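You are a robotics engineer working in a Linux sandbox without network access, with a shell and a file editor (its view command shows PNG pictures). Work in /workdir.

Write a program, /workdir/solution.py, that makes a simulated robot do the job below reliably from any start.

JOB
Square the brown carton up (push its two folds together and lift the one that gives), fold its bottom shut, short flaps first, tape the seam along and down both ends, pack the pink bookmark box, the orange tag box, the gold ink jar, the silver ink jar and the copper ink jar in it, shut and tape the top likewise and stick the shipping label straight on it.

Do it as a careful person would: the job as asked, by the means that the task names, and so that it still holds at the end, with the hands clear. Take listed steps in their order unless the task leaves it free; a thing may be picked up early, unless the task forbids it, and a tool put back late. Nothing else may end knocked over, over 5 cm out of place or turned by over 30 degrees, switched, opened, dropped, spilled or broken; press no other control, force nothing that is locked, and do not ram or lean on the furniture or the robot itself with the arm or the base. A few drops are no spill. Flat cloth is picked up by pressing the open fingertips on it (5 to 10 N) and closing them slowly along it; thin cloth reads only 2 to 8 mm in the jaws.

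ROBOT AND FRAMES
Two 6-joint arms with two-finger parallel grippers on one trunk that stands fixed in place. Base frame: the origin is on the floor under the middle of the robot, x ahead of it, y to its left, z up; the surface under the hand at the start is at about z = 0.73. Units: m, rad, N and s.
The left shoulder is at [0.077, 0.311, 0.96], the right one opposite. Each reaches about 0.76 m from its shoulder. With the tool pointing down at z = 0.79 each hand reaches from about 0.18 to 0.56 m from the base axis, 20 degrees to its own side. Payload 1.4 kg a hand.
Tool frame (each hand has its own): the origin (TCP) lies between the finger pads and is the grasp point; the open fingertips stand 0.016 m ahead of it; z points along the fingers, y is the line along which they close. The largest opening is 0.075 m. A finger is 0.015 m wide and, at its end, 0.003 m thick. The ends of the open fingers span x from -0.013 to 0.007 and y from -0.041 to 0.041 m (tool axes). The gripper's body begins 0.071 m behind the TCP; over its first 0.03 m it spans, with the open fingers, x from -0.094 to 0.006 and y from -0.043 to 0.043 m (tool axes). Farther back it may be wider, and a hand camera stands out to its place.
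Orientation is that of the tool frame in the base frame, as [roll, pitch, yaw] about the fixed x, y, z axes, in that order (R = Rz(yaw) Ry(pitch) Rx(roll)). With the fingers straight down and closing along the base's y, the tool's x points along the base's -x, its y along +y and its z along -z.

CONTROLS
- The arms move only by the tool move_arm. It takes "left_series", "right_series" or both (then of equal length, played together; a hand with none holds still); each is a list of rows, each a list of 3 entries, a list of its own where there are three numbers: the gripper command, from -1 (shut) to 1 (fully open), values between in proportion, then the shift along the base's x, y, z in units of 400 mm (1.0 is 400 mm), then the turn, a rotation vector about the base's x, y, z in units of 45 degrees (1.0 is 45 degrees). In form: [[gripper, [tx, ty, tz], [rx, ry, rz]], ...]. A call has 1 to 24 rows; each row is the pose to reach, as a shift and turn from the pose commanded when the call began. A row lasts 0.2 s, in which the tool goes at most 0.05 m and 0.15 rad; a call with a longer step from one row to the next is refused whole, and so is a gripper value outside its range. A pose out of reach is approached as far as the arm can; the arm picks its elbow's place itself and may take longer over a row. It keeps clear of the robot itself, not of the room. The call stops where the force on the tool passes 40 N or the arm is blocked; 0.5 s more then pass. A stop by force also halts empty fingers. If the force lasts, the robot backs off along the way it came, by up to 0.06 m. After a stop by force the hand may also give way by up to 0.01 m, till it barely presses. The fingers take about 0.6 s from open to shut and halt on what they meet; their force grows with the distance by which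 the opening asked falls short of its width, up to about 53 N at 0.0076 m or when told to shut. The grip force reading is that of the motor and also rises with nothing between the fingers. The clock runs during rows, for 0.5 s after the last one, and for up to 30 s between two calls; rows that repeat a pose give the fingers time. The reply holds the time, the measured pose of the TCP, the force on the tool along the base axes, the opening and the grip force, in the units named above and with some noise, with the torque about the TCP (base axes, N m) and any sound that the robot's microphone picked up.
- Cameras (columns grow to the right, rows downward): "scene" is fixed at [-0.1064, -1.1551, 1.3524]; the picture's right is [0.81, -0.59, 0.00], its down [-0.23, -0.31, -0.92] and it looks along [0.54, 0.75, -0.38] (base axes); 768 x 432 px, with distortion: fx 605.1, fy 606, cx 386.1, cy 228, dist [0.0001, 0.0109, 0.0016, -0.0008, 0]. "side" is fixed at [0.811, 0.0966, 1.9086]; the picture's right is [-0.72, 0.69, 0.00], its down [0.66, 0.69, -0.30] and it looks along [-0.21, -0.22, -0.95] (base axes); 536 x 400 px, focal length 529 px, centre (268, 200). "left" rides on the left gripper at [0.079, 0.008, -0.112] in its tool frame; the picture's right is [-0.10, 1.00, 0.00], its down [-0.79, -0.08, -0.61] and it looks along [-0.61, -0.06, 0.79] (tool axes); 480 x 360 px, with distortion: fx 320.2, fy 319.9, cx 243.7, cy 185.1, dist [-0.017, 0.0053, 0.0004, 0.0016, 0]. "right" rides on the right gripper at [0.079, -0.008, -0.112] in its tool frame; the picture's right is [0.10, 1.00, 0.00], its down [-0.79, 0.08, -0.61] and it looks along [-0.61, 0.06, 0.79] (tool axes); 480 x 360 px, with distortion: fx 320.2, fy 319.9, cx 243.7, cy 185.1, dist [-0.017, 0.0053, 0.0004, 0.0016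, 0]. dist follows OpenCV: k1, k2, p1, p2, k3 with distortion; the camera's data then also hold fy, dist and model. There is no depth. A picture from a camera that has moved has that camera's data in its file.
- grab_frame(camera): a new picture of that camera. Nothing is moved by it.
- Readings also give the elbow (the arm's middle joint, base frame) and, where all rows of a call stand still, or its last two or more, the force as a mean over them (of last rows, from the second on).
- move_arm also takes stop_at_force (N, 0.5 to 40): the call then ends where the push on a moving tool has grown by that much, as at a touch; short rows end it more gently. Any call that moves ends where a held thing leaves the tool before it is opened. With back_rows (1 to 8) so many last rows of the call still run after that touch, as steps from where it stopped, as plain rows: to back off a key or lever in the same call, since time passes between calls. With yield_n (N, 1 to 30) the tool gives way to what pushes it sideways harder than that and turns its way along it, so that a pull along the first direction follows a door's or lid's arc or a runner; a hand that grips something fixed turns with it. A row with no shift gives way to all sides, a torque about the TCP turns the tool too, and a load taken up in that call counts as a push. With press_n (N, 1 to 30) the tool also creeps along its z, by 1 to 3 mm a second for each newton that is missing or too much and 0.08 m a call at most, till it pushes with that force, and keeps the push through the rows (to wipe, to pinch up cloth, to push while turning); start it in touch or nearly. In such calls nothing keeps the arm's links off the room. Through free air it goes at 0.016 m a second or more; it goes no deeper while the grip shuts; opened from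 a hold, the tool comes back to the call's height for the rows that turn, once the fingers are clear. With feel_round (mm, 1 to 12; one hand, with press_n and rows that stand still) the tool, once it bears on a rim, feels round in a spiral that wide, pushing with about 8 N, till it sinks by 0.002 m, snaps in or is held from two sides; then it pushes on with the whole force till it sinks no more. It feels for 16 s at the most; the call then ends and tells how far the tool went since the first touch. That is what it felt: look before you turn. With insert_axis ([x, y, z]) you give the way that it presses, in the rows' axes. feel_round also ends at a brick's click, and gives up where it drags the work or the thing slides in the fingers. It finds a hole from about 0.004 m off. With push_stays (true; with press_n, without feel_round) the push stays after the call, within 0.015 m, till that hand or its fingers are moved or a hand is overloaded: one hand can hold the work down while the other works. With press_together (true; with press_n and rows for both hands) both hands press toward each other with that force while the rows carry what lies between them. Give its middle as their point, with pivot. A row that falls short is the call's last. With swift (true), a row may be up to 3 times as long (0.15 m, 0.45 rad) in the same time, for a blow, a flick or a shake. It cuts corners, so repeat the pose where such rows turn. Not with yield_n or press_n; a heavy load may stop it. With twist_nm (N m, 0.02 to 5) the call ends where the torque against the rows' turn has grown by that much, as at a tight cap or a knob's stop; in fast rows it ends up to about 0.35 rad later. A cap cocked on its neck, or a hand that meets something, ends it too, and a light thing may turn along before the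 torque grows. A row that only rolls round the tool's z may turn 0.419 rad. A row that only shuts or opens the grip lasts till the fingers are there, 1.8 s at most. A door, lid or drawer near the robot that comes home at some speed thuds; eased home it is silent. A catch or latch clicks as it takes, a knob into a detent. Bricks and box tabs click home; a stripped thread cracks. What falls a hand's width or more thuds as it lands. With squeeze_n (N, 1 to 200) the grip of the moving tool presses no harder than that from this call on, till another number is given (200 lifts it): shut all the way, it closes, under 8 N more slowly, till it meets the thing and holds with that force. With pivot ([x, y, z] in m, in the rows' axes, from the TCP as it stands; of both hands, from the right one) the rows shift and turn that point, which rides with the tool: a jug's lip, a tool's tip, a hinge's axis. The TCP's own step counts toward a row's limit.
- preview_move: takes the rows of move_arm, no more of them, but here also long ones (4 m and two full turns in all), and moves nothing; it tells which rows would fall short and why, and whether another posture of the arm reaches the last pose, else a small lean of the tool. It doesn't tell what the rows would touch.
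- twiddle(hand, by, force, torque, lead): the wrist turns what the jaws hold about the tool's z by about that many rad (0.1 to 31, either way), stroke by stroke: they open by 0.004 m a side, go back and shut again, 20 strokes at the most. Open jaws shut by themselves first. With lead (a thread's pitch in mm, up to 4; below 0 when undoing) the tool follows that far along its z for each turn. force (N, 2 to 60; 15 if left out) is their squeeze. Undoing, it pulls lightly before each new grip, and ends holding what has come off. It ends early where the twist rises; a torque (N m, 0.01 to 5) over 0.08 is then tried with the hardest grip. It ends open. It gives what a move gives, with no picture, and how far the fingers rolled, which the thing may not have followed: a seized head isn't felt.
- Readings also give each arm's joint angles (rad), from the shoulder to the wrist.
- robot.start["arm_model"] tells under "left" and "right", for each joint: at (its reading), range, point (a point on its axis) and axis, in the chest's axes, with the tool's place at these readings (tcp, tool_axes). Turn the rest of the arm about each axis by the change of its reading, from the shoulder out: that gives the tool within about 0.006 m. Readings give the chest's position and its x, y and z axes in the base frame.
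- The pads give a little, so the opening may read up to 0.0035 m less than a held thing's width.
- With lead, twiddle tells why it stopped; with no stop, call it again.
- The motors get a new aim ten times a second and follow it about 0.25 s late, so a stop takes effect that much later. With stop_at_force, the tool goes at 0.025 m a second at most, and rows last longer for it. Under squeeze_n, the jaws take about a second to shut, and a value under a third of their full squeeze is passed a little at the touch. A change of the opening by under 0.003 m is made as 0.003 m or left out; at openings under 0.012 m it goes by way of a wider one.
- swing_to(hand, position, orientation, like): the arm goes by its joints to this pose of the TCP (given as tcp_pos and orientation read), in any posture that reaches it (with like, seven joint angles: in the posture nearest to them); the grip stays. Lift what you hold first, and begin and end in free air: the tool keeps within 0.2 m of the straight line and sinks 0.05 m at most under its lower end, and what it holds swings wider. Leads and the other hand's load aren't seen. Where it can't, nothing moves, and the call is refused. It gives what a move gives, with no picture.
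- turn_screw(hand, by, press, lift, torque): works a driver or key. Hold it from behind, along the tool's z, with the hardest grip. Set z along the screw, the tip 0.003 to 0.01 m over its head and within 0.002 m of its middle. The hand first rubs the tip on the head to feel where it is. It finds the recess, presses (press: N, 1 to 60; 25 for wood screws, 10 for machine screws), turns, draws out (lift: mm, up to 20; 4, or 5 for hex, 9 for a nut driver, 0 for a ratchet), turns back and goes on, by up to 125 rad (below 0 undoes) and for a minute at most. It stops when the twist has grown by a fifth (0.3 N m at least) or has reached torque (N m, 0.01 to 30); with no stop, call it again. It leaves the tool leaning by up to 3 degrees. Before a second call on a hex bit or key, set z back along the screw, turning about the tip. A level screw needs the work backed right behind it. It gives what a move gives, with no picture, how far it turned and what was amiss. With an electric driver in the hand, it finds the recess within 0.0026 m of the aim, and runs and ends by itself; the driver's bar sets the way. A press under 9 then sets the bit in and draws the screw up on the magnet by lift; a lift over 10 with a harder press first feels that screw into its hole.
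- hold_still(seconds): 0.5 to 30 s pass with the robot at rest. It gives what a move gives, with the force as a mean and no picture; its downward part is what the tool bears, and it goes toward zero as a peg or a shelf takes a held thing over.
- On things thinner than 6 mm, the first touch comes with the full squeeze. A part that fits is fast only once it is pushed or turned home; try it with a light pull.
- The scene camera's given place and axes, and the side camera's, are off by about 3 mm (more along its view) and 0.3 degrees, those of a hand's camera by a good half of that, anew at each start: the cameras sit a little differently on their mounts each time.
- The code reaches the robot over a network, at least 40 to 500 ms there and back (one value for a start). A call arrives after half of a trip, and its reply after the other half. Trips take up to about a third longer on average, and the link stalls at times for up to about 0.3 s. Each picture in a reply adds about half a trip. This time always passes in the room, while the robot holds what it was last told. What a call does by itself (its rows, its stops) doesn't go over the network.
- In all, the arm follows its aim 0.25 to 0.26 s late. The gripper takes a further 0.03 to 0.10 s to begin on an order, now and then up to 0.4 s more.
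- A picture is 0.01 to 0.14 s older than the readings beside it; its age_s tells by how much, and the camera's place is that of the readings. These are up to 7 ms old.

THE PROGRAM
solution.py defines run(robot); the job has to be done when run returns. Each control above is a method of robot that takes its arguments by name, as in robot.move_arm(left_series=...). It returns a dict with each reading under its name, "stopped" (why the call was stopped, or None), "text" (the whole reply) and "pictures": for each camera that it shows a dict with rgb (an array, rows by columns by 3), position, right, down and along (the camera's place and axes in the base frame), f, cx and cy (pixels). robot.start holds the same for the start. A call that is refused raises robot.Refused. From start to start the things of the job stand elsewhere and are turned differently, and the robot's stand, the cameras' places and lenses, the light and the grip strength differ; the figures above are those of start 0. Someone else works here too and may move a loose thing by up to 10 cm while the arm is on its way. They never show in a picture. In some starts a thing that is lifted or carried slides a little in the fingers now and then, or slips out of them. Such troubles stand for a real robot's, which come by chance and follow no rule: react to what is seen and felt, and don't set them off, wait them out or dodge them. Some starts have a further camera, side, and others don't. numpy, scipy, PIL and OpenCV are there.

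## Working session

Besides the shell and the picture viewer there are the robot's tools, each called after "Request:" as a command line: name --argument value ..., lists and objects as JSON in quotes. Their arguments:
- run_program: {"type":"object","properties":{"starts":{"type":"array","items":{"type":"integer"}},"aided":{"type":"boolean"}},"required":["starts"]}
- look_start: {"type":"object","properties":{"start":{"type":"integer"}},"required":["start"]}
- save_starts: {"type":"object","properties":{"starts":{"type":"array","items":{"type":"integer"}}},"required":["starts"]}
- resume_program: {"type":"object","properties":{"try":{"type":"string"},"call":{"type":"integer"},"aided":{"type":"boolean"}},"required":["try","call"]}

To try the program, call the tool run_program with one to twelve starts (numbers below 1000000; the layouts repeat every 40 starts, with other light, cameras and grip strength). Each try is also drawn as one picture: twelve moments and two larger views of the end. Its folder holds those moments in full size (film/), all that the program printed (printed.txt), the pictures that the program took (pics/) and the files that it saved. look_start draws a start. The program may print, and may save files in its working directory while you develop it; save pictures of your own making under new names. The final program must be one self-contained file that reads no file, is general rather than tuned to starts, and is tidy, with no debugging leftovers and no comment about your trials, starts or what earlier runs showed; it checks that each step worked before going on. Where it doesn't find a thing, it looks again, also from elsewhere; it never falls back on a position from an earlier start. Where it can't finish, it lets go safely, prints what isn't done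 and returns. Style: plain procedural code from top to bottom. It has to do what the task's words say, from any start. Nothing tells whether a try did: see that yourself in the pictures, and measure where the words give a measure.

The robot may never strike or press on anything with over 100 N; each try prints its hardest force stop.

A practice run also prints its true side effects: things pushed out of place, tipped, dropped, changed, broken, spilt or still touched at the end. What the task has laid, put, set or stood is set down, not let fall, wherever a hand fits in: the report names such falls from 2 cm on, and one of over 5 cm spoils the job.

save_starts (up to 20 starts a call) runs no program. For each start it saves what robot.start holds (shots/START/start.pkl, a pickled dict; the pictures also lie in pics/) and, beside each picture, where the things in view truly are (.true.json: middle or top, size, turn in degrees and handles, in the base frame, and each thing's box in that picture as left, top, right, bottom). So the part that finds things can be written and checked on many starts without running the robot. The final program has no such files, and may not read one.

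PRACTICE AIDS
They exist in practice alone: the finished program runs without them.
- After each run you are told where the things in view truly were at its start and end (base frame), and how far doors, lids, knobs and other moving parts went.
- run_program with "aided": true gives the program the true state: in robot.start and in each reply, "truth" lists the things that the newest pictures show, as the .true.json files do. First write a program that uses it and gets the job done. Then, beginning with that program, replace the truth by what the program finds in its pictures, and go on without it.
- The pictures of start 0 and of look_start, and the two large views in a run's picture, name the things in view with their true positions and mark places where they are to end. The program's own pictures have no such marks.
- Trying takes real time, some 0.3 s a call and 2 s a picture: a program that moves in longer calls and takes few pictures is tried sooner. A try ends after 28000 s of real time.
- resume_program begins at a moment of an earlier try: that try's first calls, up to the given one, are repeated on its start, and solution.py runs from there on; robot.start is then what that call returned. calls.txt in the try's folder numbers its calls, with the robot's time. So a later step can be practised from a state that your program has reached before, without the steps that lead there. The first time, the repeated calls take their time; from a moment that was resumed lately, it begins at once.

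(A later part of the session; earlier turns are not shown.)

```bash
cd /workdir && ls && wc -l src/*.py exp/common.py && cat src/base.py
```

```text
__pycache__
exp
last.sh
lg.sh
m.sh
mk.sh
old
pics
runs
shots
solution.py
src
start0
tools
v
  515 src/base.py
   63 src/carton.py
   79 src/dbg.py
  154 src/flaps.py
   88 src/gun.py
  162 src/pack.py
   72 src/square.py
   97 src/turn.py
   81 exp/common.py
 1311 total
import numpy as np
import cv2
from scipy.ndimage import map_coordinates
from scipy.optimize import least_squares
from scipy.spatial.transform import Rotation

S = {}
HANDS = ('left', 'right')
OTHER = {'left': 'right', 'right': 'left'}
EX, EY, EZ = np.eye(3)
TABLE = 0.73
LOW = np.array([-2.58, -1.535, 0.035, -1.535, -1.535, -2.059])
HIGH = np.array([2.58, 2.059, 3.05, 1.535, 1.535, 2.059])
DRAG = np.radians([0.42, 1.0, 1.0, 1.0, 1.1, 0.85])
STIFF = np.array([80.0, 80.0, 80.0, 10.0, 10.0, 10.0])
TIP = np.array([0.001, 0.0, 0.016])
TIP_CORNERS = np.array([[x, y, 0.016] for x in (-0.004, 0.007) for y in (-0.002, 0.002)])


class Trouble(Exception):
    pass


# ---------------------------------------------------------------- geometry

def vec(*a):
    return np.array(a, float)


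def unit(v):
    v = np.asarray(v, float)
    return v / np.linalg.norm(v)


def heading(deg):
    return vec(np.cos(np.radians(deg)), np.sin(np.radians(deg)), 0)


def bearing(v):
    return np.degrees(np.arctan2(v[1], v[0]))


def wrap(deg, period=360):
    return (deg + period / 2) % period - period / 2


def from_rotvec(v):
    a = np.sqrt(v[0] * v[0] + v[1] * v[1] + v[2] * v[2])
    if a < 1e-12:
        return np.eye(3)
    K = np.array([[0, -v[2], v[1]], [v[2], 0, -v[0]], [-v[1], v[0], 0]]) / a
    return np.eye(3) + np.sin(a) * K + (1 - np.cos(a)) * K @ K


def rot(axis, deg):
    return from_rotvec(unit(axis) * np.radians(deg))


def turns(axis, a):
    """Rotations about base axis number axis, for an array of angles."""
    M, i, j = np.zeros(np.shape(a) + (3, 3)), (axis + 1) % 3, (axis + 2) % 3
    M[..., axis, axis] = 1
    M[..., i, i] = M[..., j, j] = np.cos(a)
    M[..., j, i], M[..., i, j] = np.sin(a), -np.sin(a)
    return M


def rotvec(R):
    return Rotation.from_matrix(R).as_rotvec()


def cross(a, b):
    return vec(a[1] * b[2] - a[2] * b[1], a[2] * b[0] - a[0] * b[2], a[0] * b[1] - a[1] * b[0])


def frame(z, x):
    z = unit(z)
    x = unit(np.asarray(x, float) - z * np.dot(x, z))
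    return np.stack([x, cross(z, x), z], 1)


def between(a, b, t):
    return a[0] + (b[0] - a[0]) * t, from_rotvec(rotvec(b[1] @ a[1].T) * t) @ a[1]


def shifted(a, by):
    return a[0] + by, a[1]


def tip_at(p, R, tip=TIP):
    return np.asarray(p, float) - R @ tip, R


def touching(p, R, into):
    """The tool pose whose shut fingertips just meet a surface at p, pressing along into."""
    lead = ((TIP_CORNERS - TIP) @ (into @ R)[..., None]).max(-2)
    return p - lead * into - R @ TIP, R


# ---------------------------------------------------------------- the arms' model

def shoulder(hand):
    return vec(0.06, 0.3 if hand == 'left' else -0.3, 0.96)


def links(hand, q):
    """Elbow, wrist and tool pose of the nominal arm at these joint angles."""
    turn, upper, lower = turns(2, q[..., 0]), q[..., 1, None], q[..., 1, None] + q[..., 2, None] - 0.2402
    ahead = turn[..., 0]
    elbow = shoulder(hand) + (0.02 + 0.264 * np.sin(upper)) * ahead + 0.264 * np.cos(upper) * EZ
    wrist = elbow + 0.2522 * (np.sin(lower) * ahead + np.cos(lower) * EZ)
    link = turn @ turns(1, q[..., 1] + q[..., 2] + q[..., 3] - np.pi / 2)
    R = (link @ turns(2, q[..., 4]) @ turns(0, q[..., 5]))[..., ::-1] * vec(-1, 1, 1)
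    return elbow, wrist, wrist + 0.074 * link[..., 0] + 0.1663 * R[..., 2] + 0.044 * R[..., 0], R


def forward(hand, q):
    return links(hand, q)[2:]


def inverse(hand, p, R):
    """The joint angles of the nominal arm for a tool pose; the elbow comes out beyond straight where it is too far."""
    x, z = R[..., 0], R[..., 2]
    w = p - 0.1663 * z - 0.044 * x - shoulder(hand)
    q1 = np.arctan2(w[..., 1], w[..., 0])
    turn = turns(2, q1)
    q5 = np.arcsin(np.clip((z * turn[..., 1]).sum(-1), -1, 1))
    pitch = (np.arctan2(-z[..., 2], (z * turn[..., 0]).sum(-1)) + 2) % (2 * np.pi) - 2
    link = turn @ turns(1, pitch) @ turns(2, q5)
    q6 = np.arctan2((x * link[..., 1]).sum(-1), -(x * link[..., 2]).sum(-1))
    r, h = np.hypot(w[..., 0], w[..., 1]) - 0.02 - 0.074 * np.cos(pitch), w[..., 2] + 0.074 * np.sin(pitch)
    c = (r * r + h * h - 0.264 ** 2 - 0.2522 ** 2) / (2 * 0.264 * 0.2522)
    bend = np.where(c < 1, np.arccos(np.clip(c, -1, 1)), 1 - c)
    q2 = np.arctan2(r, h) - np.arctan2(0.2522 * np.sin(bend), 0.264 + 0.2522 * np.cos(bend))
    q3 = bend + 0.2402
    return np.stack([q1, q2, q3, pitch - (q2 + q3 - np.pi / 2), q5, q6], -1)


def true_pose(hand, q, fault=None):
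    """Where the tool really is at these joint readings, given the arm's joint offsets and the shift and tilt of its base."""
    fault = S['fault'][hand] if fault is None else fault
    p, R = forward(hand, q + fault[:6])
    B = from_rotvec(vec(fault[9], fault[10], 0))
    return shoulder(hand) + (p - shoulder(hand)) @ B.T + fault[6:9], B @ R


def joints(hand, p, R):
    """The joint readings that bring the tool to a true pose."""
    fault = S['fault'][hand]
    B = from_rotvec(vec(-fault[9], -fault[10], 0))
    return inverse(hand, shoulder(hand) + (p - fault[6:9] - shoulder(hand)) @ B.T, B @ R) - fault[:6]


def strain(hand, q, force, point):
    """How far the soft joints must be led for a point of the tool to push with this force."""
    p, R = forward(hand, q + np.vstack([np.zeros(6), np.eye(6) * 1e-4]))
    tips = p + R @ point
    return (tips[1:] - tips[0]) @ force / 1e-4 / STIFF


def slack(q):
    """How far the joints stay from their ends (rad); below 0 they are out of range."""
    return np.minimum(np.minimum(q - LOW, HIGH - q).min(-1), q[..., 2] - 0.45)


def room(hand, p, R):
    return slack(joints(hand, p, R))


def read_pose(hand, reply=None):
    r = reply or S['last']
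    return vec(*r[hand + '_tcp_pos']), Rotation.from_euler('xyz', r[hand + '_orientation']).as_matrix()


def read_joints(hand):
    return inverse(hand, *read_pose(hand))


def pose(hand):
    return true_pose(hand, read_joints(hand))


def goal(hand):
    return true_pose(hand, S['want'][hand])


def tip(hand):
    p, R = pose(hand)
    return p + R @ S['point'][hand]


def width(hand):
    return S['last'][hand + '_gripper_width']


# ---------------------------------------------------------------- moving

def begin(robot):
    S.update(robot=robot, last=robot.start, things={})
    for key in ('aim', 'want'):
        S[key] = {h: read_joints(h) for h in HANDS}
    for key, n in (('fault', 11), ('way', 6), ('trim', 6), ('push', 3), ('load', 4), ('held', (0, 4))):
        S[key] = {h: np.zeros(n) for h in HANDS}
    S['grip'] = {h: 1.0 for h in HANDS}
    S['point'] = {h: TIP for h in HANDS}


def steps(a, b, step, turn):
    return max(1, int(np.ceil(max(np.linalg.norm(b[0] - a[0]) / step, np.linalg.norm(rotvec(b[1] @ a[1].T)) / turn))))


def play(plan, **options):
    """Runs equally long lists of (joint angles, push) for one hand or both, leading each joint by its friction and load."""
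    aims = {}
    for h, path in plan.items():
        if min(slack(q) for q, _ in path) < 0.02:
            raise Trouble('a pose is out of the %s arm\'s reach' % h)
    for h, path in plan.items():
        aims[h] = [forward(h, S['aim'][h])]
        for q, push in path:
            S['way'][h] = np.clip(S['way'][h] + (q - S['want'][h]) / 0.005, -1, 1)
            S['trim'][h] = S['trim'][h] * np.exp(-np.abs(q - S['want'][h]).max() / 0.6)
            lead = DRAG * S['way'][h] + S['trim'][h]
            lead += strain(h, q, push, S['point'][h]) + strain(h, q, S['load'][h][3] * EZ, S['load'][h][:3])
            aims[h].append(forward(h, np.clip(q + lead, np.maximum(LOW + 0.01, vec(-9, -9, 0.3, -9, -9, -9)), HIGH - 0.01)))
            S['want'][h], S['push'][h] = q, push
    rows = []
    for i in range(len(path)):
        n = max(steps(a[i], a[i + 1], 0.049, 0.147) for a in aims.values())
        rows += [{h: between(a[i], a[i + 1], (k + 1) / n) for h, a in aims.items()} for k in range(n)]
    for i in range(0, len(rows), 24):
        series = {}
        for h in plan:
            p0, R0 = forward(h, S['aim'][h])
            series[h + '_series'] = [[float(S['grip'][h]), ((row[h][0] - p0) / 0.4).tolist(), (rotvec(row[h][1] @ R0.T) / (np.pi / 4)).tolist()]
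                                     for row in rows[i:i + 24]]
            S['aim'][h] = inverse(h, *rows[i:i + 24][-1][h])
        reply = S['last'] = S['robot'].move_arm(**series, **options)
        trace(reply, plan)
        if reply['stopped'] or 'out of reach' in reply['text']:
            for h in plan:
                S['aim'][h], S['want'][h] = read_joints(h), read_joints(h)
                for key in ('way', 'trim', 'push'):
                    S[key][h] = S[key][h] * 0
            return False
    return True


def move(step=0.03, turn=0.12, rest=1, options=None, **ways):
    """Moves one hand or both along straight lines through lists of (place, axes) or (place, axes, push); two lists go together."""
    count, plan = max(len(w) for w in ways.values()), {h: [] for h in ways}
    for h, way in ways.items():
        way = [goal(h) + (S['push'][h],)] + list(way) + [way[-1]] * (count - len(way))
        for i in range(count):
            way[i + 1] = (tuple(way[i + 1]) + way[i][2:])[:3]
        ways[h] = way
    for i in range(count):
        n = max(max(steps(w[i], w[i + 1], step, turn), int(np.ceil(np.linalg.norm(w[i + 1][2] - w[i][2]) / 2))) for w in ways.values())
        for h, w in ways.items():
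            plan[h] += [(joints(h, *between(w[i], w[i + 1], t)), w[i][2] + (w[i + 1][2] - w[i][2]) * t) for t in np.arange(1, n + 1) / n]
    return play({h: path + path[-1:] * rest for h, path in plan.items()}, **(options or {}))


def go(hand, *poses, **kw):
    return move(**{hand: poses}, **kw)


def push(**forces):
    return move(**{h: [goal(h) + (f,)] for h, f in forces.items()})


def stay(*hands, rows=2, **options):
    return play({h: [(S['want'][h], S['push'][h])] * rows for h in hands}, **options)


def settle(*hands, tol=0.0015, tries=3):
    """Leads the joints of hands in free air on till they stand where they are wanted."""
    for _ in range(tries):
        off = [h for h in hands if np.linalg.norm(tip(h) - goal(h)[0] - goal(h)[1] @ S['point'][h]) > tol]
        if not off:
            return
        for h in off:
            miss = S['want'][h] - read_joints(h)
            miss[np.abs(miss) < 0.002] = 0
            way = S['way'][h]
            S['trim'][h] = np.clip(S['trim'][h] + 0.8 * miss * np.abs(way), -0.12, 0.12)
            S['way'][h] = np.where(miss == 0, way, np.sign(miss) * np.where(way * miss > 0, 1, 0.7))
        stay(*off)


def open_to(hand, opening):
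    """Sets the opening that the fingers take with the next move."""
    S['grip'][hand] = np.clip(opening / 0.0375 - 1, -1, 1)


def grip(hand, opening, rows=3, **options):
    open_to(hand, opening)
    stay(hand, rows=rows, **options)
    return width(hand)


# ---------------------------------------------------------------- planning

def box(middle, axes, half):
    return np.asarray(middle, float), axes, np.asarray(half, float)


def obstacles(*but):
    """The table, the robot's trunk and the known things as boxes, without those named."""
    fixed = [box([0.7, 0, TABLE - 0.2], np.eye(3), [0.55, 2, 0.2]), box([-0.12, 0, 0.59], np.eye(3), [0.3, 0.42, 0.3]),
             box([-0.19, 0, 0.9], np.eye(3), [0.3, 0.35, 0.1])]
    return fixed + [b for name, boxes in S['things'].items() if name not in but for b in boxes]


def hand_shape(hand, opening=None):
    """Balls that cover a hand and what it holds: tool x, y, z, radius and the gap that each should keep."""
    half = ((S['grip'][hand] + 1) * 0.0375 if opening is None else opening) / 2
    balls = []
    for d in np.arange(0.012, 0.088, 0.005):
        thick = 0.002 + 0.176 * d + 0.18 * max(0, d - 0.025)
        balls += [[x, y, 0.016 - d, 0, 0.13 * d] for x in (0.007, -0.004 - 0.9 * d) for y in (-half - thick, half + thick)]
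    balls += [[0.002 - 0.45 * d, side * (half + 0.36 * d - 0.012), 0.016 - d, 0.01, 0.008] for d in (0.05, 0.072) for side in (-1, 1)]
    balls += [[x, y, -0.086, 0.016, 0.012] for x in (-0.08, -0.056, -0.032, -0.008) for y in (-0.03, 0, 0.03)]
    balls += [[0.079, 0, -0.115, 0.02, 0.012], [0.05, 0, -0.125, 0.01, 0.012], [0.02, 0, -0.13, 0.012, 0.012]]
    balls += [[-0.044, 0, z, 0.036, 0.015] for z in (-0.125, -0.166, -0.2)]
    return np.vstack([balls, np.c_[S['held'][hand], np.full(len(S['held'][hand]), 0.012)]])


def arm_balls(hand, q, shape):
    """The middles of the balls of a hand and its arm at joint readings q, with their radii and gaps."""
    p, R = true_pose(hand, q)
    q = q + S['fault'][hand][:6]
    elbow, wrist = links(hand, q)[:2]
    link = turns(2, q[..., 0]) @ turns(1, q[..., 1] + q[..., 2] + q[..., 3] - np.pi / 2)
    motor = [wrist + link @ vec(x, 0, z) for x, z in ((0.074, 0.052), (0.074, 0.084), (0.035, 0.03))]
    arm = np.stack(motor + [wrist + (elbow - wrist) * t for t in (0, 0.25, 0.5, 0.75, 1)], -2)
    middles = np.concatenate([p[..., None, :] + shape[:, :3] @ R.swapaxes(-1, -2), arm], -2)
    return middles, np.r_[shape[:, 3], [0.033] * 3, [0.045] * 5], np.r_[shape[:, 4], [0.02] * 8]


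def gaps(middles, boxes):
    """The distance of points from the nearest box; below 0 inside."""
    flat, best = middles.reshape(-1, 3).astype(np.float32), np.inf
    for middle, axes, half in boxes:
        d = np.abs(flat @ axes.astype(np.float32) - (middle @ axes).astype(np.float32)) - half.astype(np.float32)
        outside = np.maximum(d, 0)
        best = np.minimum(best, np.sqrt(np.einsum('ij,ij->i', outside, outside)) + np.minimum(np.maximum(np.maximum(d[:, 0], d[:, 1]), d[:, 2]), 0))
    return best.reshape(middles.shape[:-1])


def apart(middles, hand, q):
    """The distance of points from an arm that stands at q."""
    others, radii, _ = arm_balls(hand, q, hand_shape(hand))
    keep = np.r_[np.arange(0, 64, 7), np.arange(64, len(radii))]
    d = np.sqrt(np.maximum((middles ** 2).sum(-1)[..., None] - 2 * middles @ others[keep].T + (others[keep] ** 2).sum(-1), 0))
    return (d - np.maximum(radii[keep], 0.012)).min(-1)


def give(hand, p, R, force):
    """About how far the soft wrist gives when the tool pushes with a force."""
    lever = p - links(hand, joints(hand, p, R))[1]
    return np.linalg.norm(np.cross(lever, force), axis=-1) * np.linalg.norm(lever, axis=-1) / STIFF[3]


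def tool_axes():
    """Orientations of the tool all over the lower half of the sphere."""
    if 'axes' not in S:
        S['axes'] = np.array([rot(heading(az + 90), -tilt) @ frame(-EZ, heading(spin))
                              for tilt in range(0, 91, 10) for az in np.linspace(0, 360, int(24 * np.sin(np.radians(tilt))) + 1, endpoint=False)
                              for spin in range(0, 360, 20)])
    return S['axes']


def pose_costs(hand, p, R, boxes, other=None, opening=None, soft=()):
    """What speaks against each of many tool poses: joints near their ends, boxes and the other arm too near.
    The fingers' ends may touch the soft boxes."""
    q = joints(hand, p, R)
    free = slack(q)
    cost, ok = np.full(len(q), np.inf), free > 0.08
    if ok.any():
        middles, radii, gap = arm_balls(hand, q[ok], hand_shape(hand, opening))
        d = gaps(middles, boxes)
        if len(soft):
            d[:, 12:] = np.minimum(d[:, 12:], gaps(middles[:, 12:], soft) + 0.003)
        if other is not None:
            d = np.minimum(d, apart(middles, OTHER[hand], other) - 0.01)
        clear = ((d - radii) / gap).min(-1)
        wrist = np.linalg.norm((middles[:, -5] - shoulder(hand))[:, :2], axis=1)
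        cost[ok] = (np.maximum(0.45 - free[ok], 0) / 0.25) ** 2 + (np.maximum(0.16 - wrist, 0) / 0.03) ** 2
        cost[ok] += (np.maximum(1.3 - clear, 0) / 0.6) ** 2 + (np.maximum(0.5 - clear, 0) / 0.12) ** 2
    return cost


def touches(at, into, **more):
    """A stage at which the shut fingertips meet a surface."""
    return dict(poses=touching(at, tool_axes(), into), opening=0, **more)


def pinches(at, normal, opening, **more):
    """A stage at which the fingers close along a normal."""
    first = frame(cross(normal, vec(0.3, 0.2, 1)), normal)[:, [1, 0, 2]] * vec(-1, 1, 1)
    R = np.array([rot(normal, a) @ first * flip for a in range(0, 360, 5) for flip in (vec(1, 1, 1), vec(-1, -1, 1))])
    return dict(poses=(np.tile(at, (len(R), 1)), R), opening=opening, **more)


def plan(hand, stages):
    """Picks a tool pose for each stage, so that the hand keeps clear and turns little.
    A stage holds poses, opening and boxes, and perhaps soft (boxes), other (the other arm's joints),
    off (a shift that the tool must be able to make), turn (which it should follow from the stage before) and force (with which it is to push)."""
    layers = []
    for stage in stages:
        p, R = stage['poses']
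        cost = (give(hand, p, R, stage.get('force', np.zeros(3))) / 0.02) ** 2
        for at in [p] + ([p + stage['off']] if 'off' in stage else []):
            cost = cost + pose_costs(hand, at, R, stage['boxes'], stage.get('other'), stage['opening'], stage.get('soft', ()))
        keep = np.argsort(cost)[:500]
        keep = keep[cost[keep] < 60]
        if not len(keep):
            return None, np.inf
        total, came = cost[keep], None
        if layers:
            before, sofar, _ = layers[-1]
            turned = stage.get('turn', np.eye(3)) @ before[1]
            swing = np.arccos(np.clip((R[keep].reshape(-1, 9) @ turned.reshape(-1, 9).T - 1) / 2, -1, 1))
            options = sofar + (swing / 0.5) ** 2 + 0.6 * swing + 100 * (swing > 0.9)
            came, total = options.argmin(1), total + options.min(1)
        layers.append(((p[keep], R[keep]), total, came))
    k, poses = layers[-1][1].argmin(), []
    cost = layers[-1][1][k]
    for (p, R), _, came in layers[::-1]:
        poses.insert(0, (p[k], R[k]))
        k = k if came is None else came[k]
    return poses, cost


def easiest(hand, ways, boxes, opening=None):
    """Of (extra cost, list of poses), the list that the arm can follow most easily, with its cost."""
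    costs = [extra + pose_costs(hand, np.array([p[0] for p in way]), np.array([p[1] for p in way]), boxes, None, opening).max() for extra, way in ways]
    return ways[int(np.argmin(costs))][1], min(costs)


def joint_line(corners, step):
    path = [corners[0][None]]
    for a, b in zip(corners, corners[1:]):
        n = int(np.abs(b - a).max() / step) + 1
        path.append(a + (b - a) * np.arange(1, n + 1)[:, None] / n)
    return np.vstack(path)


def travel(hand, target, boxes=None):
    """Takes a hand by its joints to a pose, on a way that keeps clear of the boxes and of the other arm."""
    boxes, shape = obstacles() if boxes is None else boxes, hand_shape(hand)
    shape = np.vstack([shape, np.r_[TIP, 0.008, 0]])

    def clearance(q):
        middles, radii, _ = arm_balls(hand, q, shape)
        return (np.minimum(gaps(middles, boxes), apart(middles, OTHER[hand], S['want'][OTHER[hand]]) - 0.01) - radii).min(-1)

    q0, q1 = S['want'][hand], joints(hand, *target)
    ends = np.maximum(clearance(np.array([q0, q1])), 0.004)
    ways, chance = [[q0, q1]], np.random.default_rng(0)
    for k in range(300):
        lift = [vec(0, -chance.uniform(0, 0.25 + k / 300), 0, 0, 0, 0) + chance.normal(0, 0.04 + k / 900, 6) for _ in range(2)]
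        t = chance.uniform(0, 0.4, 2) * (k % 2)
        ways.append([q0, q0 + (q1 - q0) * t[0] + lift[0], q1 + (q0 - q1) * t[1] + lift[1], q1])
    best = -np.inf, None
    for way in sorted(ways, key=lambda w: np.abs(np.diff(w, axis=0)).max(1).sum()):
        q = joint_line(way, 0.04)[1:]
        if slack(q).min() < min(0.08, slack(q0), slack(q1)):
            continue
        need = np.minimum(0.03, np.minimum(ends[0] - 0.003 + 0.06 * np.abs(q - q0).max(1), ends[1] - 0.003 + 0.06 * np.abs(q - q1).max(1)))
        best = max(best, ((clearance(q) - need).min(), way), key=lambda b: b[0])
        if best[0] >= 0:
            break
    log('travel', hand, round(best[0], 3), ends.round(3))
    if best[0] < -0.02:
        raise Trouble('the %s arm finds no free way' % hand)
    if not play({hand: [(q, np.zeros(3)) for q in joint_line(best[1], 0.1)[1:]] + [(q1, np.zeros(3))]}):
        raise Trouble('the %s arm was stopped on its way' % hand)




def withdraw(hand, by):
    """Shifts the fingertips, leaning the tool as far as the arm needs to get there."""
    p, R = goal(hand)
    axis = cross(p - shoulder(hand), EZ)
    poses = [tip_at(p + R @ TIP + by, rot(axis, lean) @ R) for lean in (0, 6, -6, 12, -12, 18, 26, 34)]
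    go(hand, max(poses, key=lambda pose: min(room(hand, *pose), 0.15)) + (np.zeros(3),))


def park(hand):
    way = heading(10 if hand == 'left' else -25)
    travel(hand, tip_at(shoulder(hand) + 0.33 * way + 0.03 * EZ, frame(0.5 * way - EZ, -way)))


def camera_mount(hand):
    """The hand camera's place and its axes (right, down, along) in the tool frame."""
    s = 1 if hand == 'left' else -1
    right, along = vec(-0.10 * s, 1, 0), unit(vec(-0.61, -0.06 * s, 0.79))
    right = unit(right - along * (right @ along))
    return vec(0.079, 0.008 * s, -0.112), np.stack([right, cross(along, right), along], 1)


def aim_camera(hand, target, toward, distance):
    """Brings a hand's camera to look at a target, as nearly along toward as the arm allows."""
    at, axes = camera_mount(hand)
    sight = unit(axes @ vec(0, -0.22, 1))
    R = np.concatenate([tool_axes()] * 3)
    far = distance * np.repeat([1, 0.85, 1.2], len(tool_axes()))
    p = target - far[:, None] * (R @ sight) - R @ at
    cost = pose_costs(hand, p, R, obstacles(), S['want'][OTHER[hand]], 0.075) + 12 * (1 - R @ sight @ unit(toward)) + np.abs(far / distance - 1) * 2
    i = cost.argmin()
    log('aim', hand, cost[i].round(1), (R[i] @ sight).round(2), far[i])
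    travel(hand, (p[i], R[i]))
```

```bash
cd /workdir && cat src/carton.py src/dbg.py exp/common.py
```

```text
# ---------------------------------------------------------------- the carton's model

LONG, WIDE, TALL, CARD, FLAP = 0.22, 0.15, 0.101, 0.0035, 0.0763


def carton(middle, axes, opened, flaps):
    """Axes: along the long walls, across them, bottom to top. Flaps: four at the bottom, four at the top, in degrees inward."""
    return {'middle': np.asarray(middle, float), 'axes': axes, 'opened': float(opened), 'flaps': np.asarray(flaps, float)}


def folds(c):
    """The middles of the four folds; wall k runs from fold k to the next, and walls 0 and 2 are the long ones."""
    u, v, _ = c['axes'].T
    half = WIDE / 2 * (np.sin(np.radians(c['opened'])) * v - np.cos(np.radians(c['opened'])) * u)
    return c['middle'] + np.array([-LONG / 2 * u - half, LONG / 2 * u - half, LONG / 2 * u + half, -LONG / 2 * u + half])


def hinge(c, k):
    """Middle of the hinge of flap k, with the directions along it, out of the wall and out of the carton's end."""
    a, b = folds(c)[[k % 4, (k + 1) % 4]]
    along, end = unit(b - a), c['axes'][:, 2] * (1 if k > 3 else -1)
    out = cross(along, c['axes'][:, 2])
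    return (a + b) / 2 + out * CARD / 2 + end * (0.047 if k % 2 else 0.051), along, out, end


def flap_frame(c, k, angle=None):
    """The hinge of flap k, the direction from it to the flap's edge and the flap's outer normal."""
    at, _, out, end = hinge(c, k)
    a = np.radians(c['flaps'][k] if angle is None else angle)
    return at, np.cos(a) * end - np.sin(a) * out, np.cos(a) * out + np.sin(a) * end


def plates(c):
    """The four walls and the eight flaps as boxes."""
    walls, flaps = [], []
    for k in range(8):
        at, along, out, end = hinge(c, k)
        _, reach, normal = flap_frame(c, k)
        half = (WIDE if k % 2 else LONG) / 2
        flaps.append(box(at + reach * FLAP / 2, np.stack([along, reach, normal], 1), [half - 0.003, FLAP / 2, CARD / 2]))
        if k < 4:
            walls.append(box(at - end * ((at - c['middle']) @ end), np.stack([along, end, out], 1), [half, TALL / 2, CARD / 2]))
    return walls + flaps


def moved(c, turn=np.eye(3), about=None, by=0):
    about = c['middle'] if about is None else about
    return dict(c, middle=about + turn @ (c['middle'] - about) + by, axes=turn @ c['axes'])


def corners(boxes):
    signs = np.array([[x, y, z] for x in (-1, 1) for y in (-1, 1) for z in (-1, 1)])
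    return np.vstack([middle + (signs * half) @ axes.T for middle, axes, half in boxes])


def on_table(c):
    return moved(c, by=(TABLE - corners(plates(c))[:, 2].min()) * EZ)


def note_carton(c):
    S['carton'], S['things']['carton'] = c, plates(c)
import pickle
REC = open('rec.pkl', 'wb')
LOG = open('log.txt', 'w')
np.set_printoptions(precision=4, suppress=True, linewidth=200, legacy='1.25')


def log(*a):
    print(*a, file=LOG, flush=True)


def slim(r):
    return {k: v for k, v in r.items() if k != 'pictures'}


def dump(*a):
    pickle.dump(a, REC)
    REC.flush()


def mine():
    return {k: v for k, v in S.items() if k not in ('robot', 'last', 'axes', 'n', 'cache')}


def trace(r, plan):
    S['n'] = S.get('n', 0) + 1
    dump('move', S['n'], slim(r), mine(), list(plan))
    for h in plan:
        g, G = goal(h)
        log('  #%d %s' % (S['n'], h[0]), (tip(h) * 1000).round(0), 'e', ((tip(h) - g - G @ S['point'][h]) * 1000).round(0), 'F', np.round(r[h + '_wrist_force']), 'w%.1f/%.0f' % (1000 * r[h + '_gripper_width'], r[h + '_finger_force']), (r['stopped'] or '')[:70])
    for line in r['text'].split('\n'):
        if not line.startswith(('t:', 'stop', 'left_', 'right_', 'chest', 'left joints', 'right joints')) and line:
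            log('     !', line)


def snap(*cams):
    for cam in cams:
        S['n'] = S.get('n', 0) + 1
        r = S['robot'].grab_frame(camera=cam)
        dump('snap', S['n'], cam, r['pictures'][cam], slim(S['last']), r.get('truth'), {h: np.copy(S['fault'][h]) for h in HANDS})
        if r.get('truth'):
            S['last']['truth'] = r['truth']
    return r['pictures'][cam]


def truth():
    t = S['last'].get('truth') or []
    t = t['things'] if isinstance(t, dict) else t
    return {x['name']: x for x in t}


def state(tag=''):
    t = truth()
    log('   >', '#%d' % S['n'], tag, '; '.join('%s %s' % (n[13:].replace(' flap', '').replace('bottom', 'b').replace('top', 't'), x['now']) for n, x in sorted(t.items()) if 'now' in x and abs(x['now']) > 0.5), [(x['centre'], x['yaw'], x['tilt']) for n, x in t.items() if n == 'brown carton'])


def wait(t):
    S['n'] = S.get('n', 0) + 1
    S['last'] = S['robot'].hold_still(seconds=t)


def mark(name):
    wait(0.5)
    dump('move', S['n'], slim(S['last']), mine(), [])
    log('MARK', name, S['n'])


def resume(robot, run, n):
    begin(robot)
    f = open('/workdir/runs/%s/rec.pkl' % run, 'rb')
    while True:
        try:
            r = pickle.load(f)
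        except EOFError:
            break
        if r[0] == 'move' and r[1] <= n:
            S.update(r[3])
    S['n'] = n
    log('resumed', run, n, robot.start.get('t'))



def fault37():
    S['fault']['right'] = np.r_[np.radians([-0.2,-0.4,1.4,1.1,-0.8,5.7]), .0105-.0002,0,-.0007, np.radians([-.2,-.35])]
    S['fault']['left'] = np.r_[np.radians([0.6,2.0,-0.9,4.9,-2.0,8.2]), .0155-.001,.001,-.001, np.radians([-.35,-1.4])]

def lean(az, tilt):
    a, t = np.radians([az, tilt])
    return vec(np.cos(a) * np.sin(t), np.sin(a) * np.sin(t), -np.cos(t))

SIDES = ('front', 'left', 'back', 'right')

def true_carton(*cams):
    """the carton in its own labelling, from the truth"""
    import os
    if os.environ.get('DRY') and 'carton' in S: return S['carton']
    t = dict(truth())
    for cam in cams:
        snap(cam); t.update(truth())
    c = S.get('own') or carton([0, 0, 0], np.eye(3), 2, np.zeros(8))
    c = carton([0, 0, 0], np.eye(3), c['opened'], c['flaps'].copy())
    for n, s, o in (('back', -1, 180), ('left', 1, 0), ('right', 1, 0)):
        if 'brown carton %s wall' % n in t: c['opened'] = o + s * t['brown carton %s wall' % n]['now']
    names = ['brown carton %s wall' % s for s in SIDES] + ['brown carton %s %s flap' % (s, e) for e in ('bottom', 'top') for s in SIDES]
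    names[0] = 'brown carton'
    for k in range(8):
        if names[4 + k] in t: c['flaps'][k] = t[names[4 + k]]['now']
    P, Q = [], []
    for i, (n, b) in enumerate(zip(names, plates(c))):
        if n in t:
            P.append(b[0]); Q.append(t[n]['centre'])
            if i > 3: P.append(hinge(c, i - 4)[0]); Q.append(t[n]['pivot'])
    P, Q = np.array(P), np.array(Q)
    R = Rotation.align_vectors(Q - Q.mean(0), P - P.mean(0))[0].as_matrix()
    c.update(axes=R, middle=Q.mean(0) - R @ P.mean(0))
    S['own'] = c
    log('   > #%d carton' % S.get('n', 0), (c['middle'] * 1000).round(0), 'u', R[:, 0].round(2), 'w', R[:, 2].round(2), 'open %.0f' % c['opened'], c['flaps'].round(0), 'fit %.1f n%d' % (1000 * np.abs(P @ R.T + c['middle'] - Q).max(), len(P)))
    return c

def yawed(deg):
    return rot(EZ, deg)

def true_things(t):
    for n, k in (('pink bookmark box', 'pink'), ('orange tag box', 'orange'), ('gold ink jar', 'gold'), ('silver ink jar', 'silver'), ('copper ink jar', 'copper')):
        if n in t: S['things'][k] = [box(t[n]['centre'], yawed(t[n]['yaw']), vec(*t[n]['size']) / 2)]

def things37():
    S['things'].update(pink=[box([.385,.105,.746], yawed(-90), [.08,.028,.012])], orange=[box([.47,.105,.75], yawed(-90), [.055,.0275,.016])],
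        gold=[box([.548,.169,.754], np.eye(3), [.02,.02,.02])], silver=[box([.548,.105,.754], np.eye(3), [.02,.02,.02])], copper=[box([.548,.041,.754], np.eye(3), [.02,.02,.02])],
        tray=[box([.465,.105,.735], np.eye(3), [.125,.1,.005])], feeder=[box([.70,.04,.768], np.eye(3), [.075,.05,.038])],
        gun=[box([.569,-.545,.758], yawed(10), [.056,.056,.028]), box([.45,-.59,.755], yawed(10), [.07,.012,.02]), box([.66,-.57,.758], yawed(10), [.03,.03,.028])],
        board=[box([.85,-.2,.85], np.eye(3), [.1,.25,.15])])

def true_gun(*cams):
    t = dict(truth())
    for cam in cams:
        snap(cam); t.update(truth())
    for n, x in t.items():
        if 'tape' in n: log('   > #%d' % S.get('n', 0), {k: v for k, v in x.items() if k not in ('box',)})
    if 'red tape gun' in t:
        x = t['red tape gun']
        return lying_gun(vec(*x['centre']) + yawed(x['yaw']) @ vec(.039, .005, 0), x['yaw'])

NAMES = {'pink': 'pink bookmark box', 'orange': 'orange tag box', 'gold': 'gold ink jar', 'silver': 'silver ink jar', 'copper': 'copper ink jar'}

def true_items(name, *cams):
    import os
    if os.environ.get('DRY'):
        if name not in S['things']:
            c = S['carton']; a = seam(c, 1)[1]; A = np.stack([a, cross(EZ, a), EZ], 1)
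            note_item(name, c['middle'] * vec(1, 1, 0) + (FLOOR + SIZES[name][2] / 2) * EZ + A @ BERTHS[name], A)
        return
    t = {}
    for cam in cams + ('side', 'scene'):
        snap(cam); t.update(truth())
        if NAMES[name] in t: break
    c = S['carton']; a = seam(c, 1)[1]; A = np.stack([a, cross(EZ, a), EZ], 1)
    for n, full in NAMES.items():
        if full in t:
            x = t[full]; note_item(n, x['centre'], yawed(x['yaw']))
            if n == name or np.linalg.norm((x['centre'] - c['middle'])[:2]) < .12: log('   > item', n, x['centre'], x['yaw'], x['tilt'], 'in carton', (1000 * (x['centre'] - c['middle']) @ A).round(0))
```

```bash
cd /workdir && cat src/pack.py exp/a6.py
```

```text
# ---------------------------------------------------------------- packing

SIZES = {'pink': vec(0.16, 0.056, 0.024), 'orange': vec(0.11, 0.055, 0.032),
         'gold': vec(0.039, 0.039, 0.04), 'silver': vec(0.039, 0.039, 0.04), 'copper': vec(0.039, 0.039, 0.04)}
JARS = ('gold', 'silver', 'copper')
# Where each thing goes: along the seam, across it and above the floor. The near end stays free for its flap to be creased.
BERTHS = {'pink': vec(0.018, 0.038, 0), 'orange': vec(0.024, 0.04, 0.024),
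          'gold': vec(0.076, -0.027, 0), 'silver': vec(0.033, -0.027, 0), 'copper': vec(-0.01, -0.027, 0)}
FLOOR = TABLE + 2 * CARD


def note_item(name, place, axes):
    S['things'][name] = [box(place, axes, SIZES[name] / 2)]


def item_holds(name, leans, rolls=(0,), offsets=(0,)):
    """Tool poses on a thing, in its own frame; the hand leans toward its camera, which is on the thing's -x side."""
    depth = SIZES[name][2] / 2 - (0.016 if name == 'pink' else 0.019)
    holds = [tip_at(vec(offset, 0, depth + 0.02 * abs(np.sin(np.radians(roll)))), rot(EX, roll) @ rot(EY, -lean) @ frame(-EZ, -EX))
             for lean in leans for roll in rolls for offset in offsets]
    return np.array([h[0] for h in holds]), np.array([h[1] for h in holds])


def spins(name):
    """The turns about the upright that leave a thing as it is."""
    return np.array([rot(EZ, a) for a in range(0, 360, 15 if name in JARS else 180)])


def lift_costs(hand, name, place, axes, holds):
    """For each hold and each spin, the tool's pose on a thing that stands at a place, and what speaks against it."""
    A = axes @ spins(name)
    p, R = place + np.einsum('sij,hj->hsi', A, holds[0]), A[None] @ holds[1][:, None]
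    flat, opening = (p.reshape(-1, 3), R.reshape(-1, 3, 3)), min(SIZES[name][1] + 0.022, 0.075)
    cost = sum(pose_costs(hand, flat[0] + rise * EZ, flat[1], obstacles(name)[1:], None, opening) for rise in (0.003, 0.06))
    cost = cost + 300 * np.maximum(TABLE + 0.035 - (flat[0] + flat[1] @ vec(0.079, 0, -0.115))[:, 2], 0)
    return p, R, cost.reshape(p.shape[:2])


def berth_ways(name, holds):
    """For each hold, the easiest way down into the carton: cost, tool pose at the bottom and the shift from there to above the flaps."""
    c = S['carton']
    along = seam(c, 1)[1]
    A = np.stack([along, cross(EZ, along), EZ], 1)
    size, best = SIZES[name], [(np.inf, None, None)] * len(holds[0])
    foot = c['middle'] * vec(1, 1, 0) + FLOOR * EZ + A @ BERTHS[name]
    shape = hand_shape('right', size[1] + 0.004)[16:]
    for roll in (-12, -6, 0) if name in JARS else (16, 22, 28):
        B = A @ rot(EX, roll)
        middle = foot + (np.abs(B[2]) @ size / 2) * EZ - np.sin(np.radians(roll)) * size[2] / 2 * A[:, 1]
        p, R = middle + holds[0] @ B.T, B @ holds[1]
        for slant in (0, 0.3):
            up = EZ * (1 - slant) + slant * R[..., 2] / R[..., 2:, 2]
            out = up * (FLOOR + TALL + FLAP + 0.012 - foot[2])
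            q = joints('right', p + np.linspace(0, 1, 8)[:, None, None] * out, np.tile(R, (8, 1, 1, 1)))
            middles, radii, _ = arm_balls('right', q, shape)
            clear = (gaps(middles, obstacles(name)) - radii).min((0, 2))
            cost = (np.maximum(0.016 - clear, 0) / 0.006) ** 2 + (np.maximum(0.3 - slack(q).min(0), 0) / 0.1) ** 2 + (roll / 25) ** 2
            cost[slack(q).min(0) < 0.08] = np.inf
            best = [min(old, (cost[i], (p[i], R[i]), out[i]), key=lambda b: b[0]) for i, old in enumerate(best)]
    return best


def packing_holds(name):
    return item_holds(name, range(-8, 45, 4)) if name in JARS else item_holds(name, range(0, 31, 5), offsets=(-0.015, 0, 0.015))


def surface(place, axes, size):
    """The height of what a thing would stand on there, or None if it is not all on the table or all in the tray."""
    feet = place + np.array([[x, y, 0] for x in (-0.5, 0, 0.5) for y in (-0.5, 0.5)]) * size @ axes.T
    middle, tray, half = S['things']['tray'][0]
    inside = (half[:2] - np.abs((feet - middle) @ tray)[:, :2]).min(1)
    if inside.min() > 0.016:
        return TABLE + 0.004
    if inside.max() < -0.01 and feet[:, 0].min() > S['edge'] + 0.008:
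        return TABLE


def relay_plan(name, goodness):
    """Where the left hand had best put a thing for the right one: cost, and the left tool's poses at both places."""
    place, axes, half = S['things'][name][0]
    holds = item_holds(name, range(0, 46, 9)) if name in JARS else item_holds(name, range(-30, 31, 10), (-14, -7, 0, 7, 14) if name == 'orange' else (-6, 0, 6))
    p, R, take = lift_costs('left', name, place, axes, holds)
    take += (4 * (holds[1][:, 2, 1] / 0.24) ** 2)[:, None]
    others, spots = [b for n, boxes in S['things'].items() if n not in (name, 'tray') for b in boxes], []
    for x in np.arange(0.27, 0.56, 0.02):
        for y in np.arange(-0.12, 0.16, 0.02):
            for yaw in (0,) if name in JARS else range(-30, 91, 15):
                A = rot(EZ, yaw)
                z = surface(vec(x, y, 0), A, 2 * half)
                if z and gaps(vec(x, y, z + half[2]) + np.linspace(-1, 1, 5)[:, None] * (half[0] - half[1]) * A[:, 0], others).min() > half[1] + 0.018:
                    reach = [np.linalg.norm((vec(x, y, 0) - shoulder(h))[:2]) for h in HANDS]
                    spots.append((max(reach[0] - 0.03, reach[1], 0.4) + 0.0003 * abs(yaw - 20), vec(x, y, z + half[2]), A))
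    best, spots = (np.inf, None, None), sorted(spots, key=lambda s: s[0])
    for _, spot, A in spots[:60:5 if name in JARS else 2]:
        p2, R2, put = lift_costs('left', name, spot, A, holds)
        i = (take.min(1) + put.min(1)).argmin()
        cost = take[i].min() + put[i].min() + (lift_costs('right', name, spot, A, packing_holds(name))[2].min(1) + goodness).min()
        if cost < best[0]:
            best = cost, (p[i, take[i].argmin()], R[i, take[i].argmin()]), (p2[i, put[i].argmin()], R2[i, put[i].argmin()]), (spot, A)
    return best


def pick(hand, name, at):
    place, axes, half = S['things'][name][0]
    open_to(hand, min(SIZES[name][1] + 0.022, 0.075))
    travel(hand, shifted(at, 0.05 * EZ))
    settle(hand, tries=2)
    go(hand, shifted(at, 0.022 * EZ), step=0.015, rest=0)
    go(hand, at, step=0.006)
    settle(hand, tries=1)
    grip(hand, 0, rows=5, squeeze_n=25)
    del S['things'][name]
    line = place + np.linspace(-1, 1, 5)[:, None] * (half[0] - half[1]) * axes[:, 0]
    S['held'][hand] = np.c_[(line - at[0]) @ at[1], np.full(5, half[2])]
    S['load'][hand] = vec(0, 0, 0.016, 0.8)
    go(hand, shifted(at, 0.06 * EZ), step=0.015)


def release(hand, name, at, opening):
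    S['load'][hand] = np.zeros(4)
    go(hand, shifted(at, -0.002 * EZ), step=0.004)
    grip(hand, SIZES[name][1] + opening)
    S['held'][hand] = np.zeros((0, 4))


def pack(name):
    holds = packing_holds(name)
    ways = berth_ways(name, holds)
    goodness = np.array([w[0] for w in ways])
    log('berth', name, goodness.round(1))
    p, R, cost = lift_costs('right', name, *S['things'][name][0][:2], holds)
    if (cost.min(1) + goodness).min() > goodness.min() + 3:
        total, take, put, spot = relay_plan(name, goodness)
        log('relay', name, total, spot[0], bearing(spot[1][:, 0]), take[1][:, 2])
        park('right')
        pick('left', name, take)
        travel('left', shifted(put, 0.05 * EZ))
        go('left', shifted(put, 0.012 * EZ), step=0.015)
        settle('left', tries=1)
        release('left', name, put, 0.02)
        go('left', shifted(put, 0.05 * EZ), step=0.02)
        note_item(name, *spot)
        park('left')
        true_items(name)
        p, R, cost = lift_costs('right', name, *S['things'][name][0][:2], holds)
    i, j = np.unravel_index((cost + goodness[:, None]).argmin(), cost.shape)
    _, at, out = ways[i]
    log('pack', name, i, cost[i, j], goodness[i], at[1][:, 2])
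    pick('right', name, (p[i, j], R[i, j]))
    travel('right', shifted(at, out))
    settle('right', tries=2)
    true_carton('scene', 'right')
    go('right', shifted(at, 0.5 * out), step=0.015)
    settle('right', tries=1)
    go('right', shifted(at, 0.06 * out), step=0.012)
    true_carton('scene', 'right')
    release('right', name, at, 0.009)
    go('right', shifted(at, 0.3 * out), shifted(at, out), step=0.012)
    true_items(name, 'right')
    note_carton(true_carton('scene'))

def run(robot):
    resume(robot, '061_start37', 332)
    S['edge'] = .3
    note_carton(true_carton('scene'))
    withdraw('right', .06 * EZ)
    park('right')
    note_carton(true_carton('scene', 'side'))
    for name in SIZES:
        pack(name)
        mark(name)
    park('right')
    snap('side')
```

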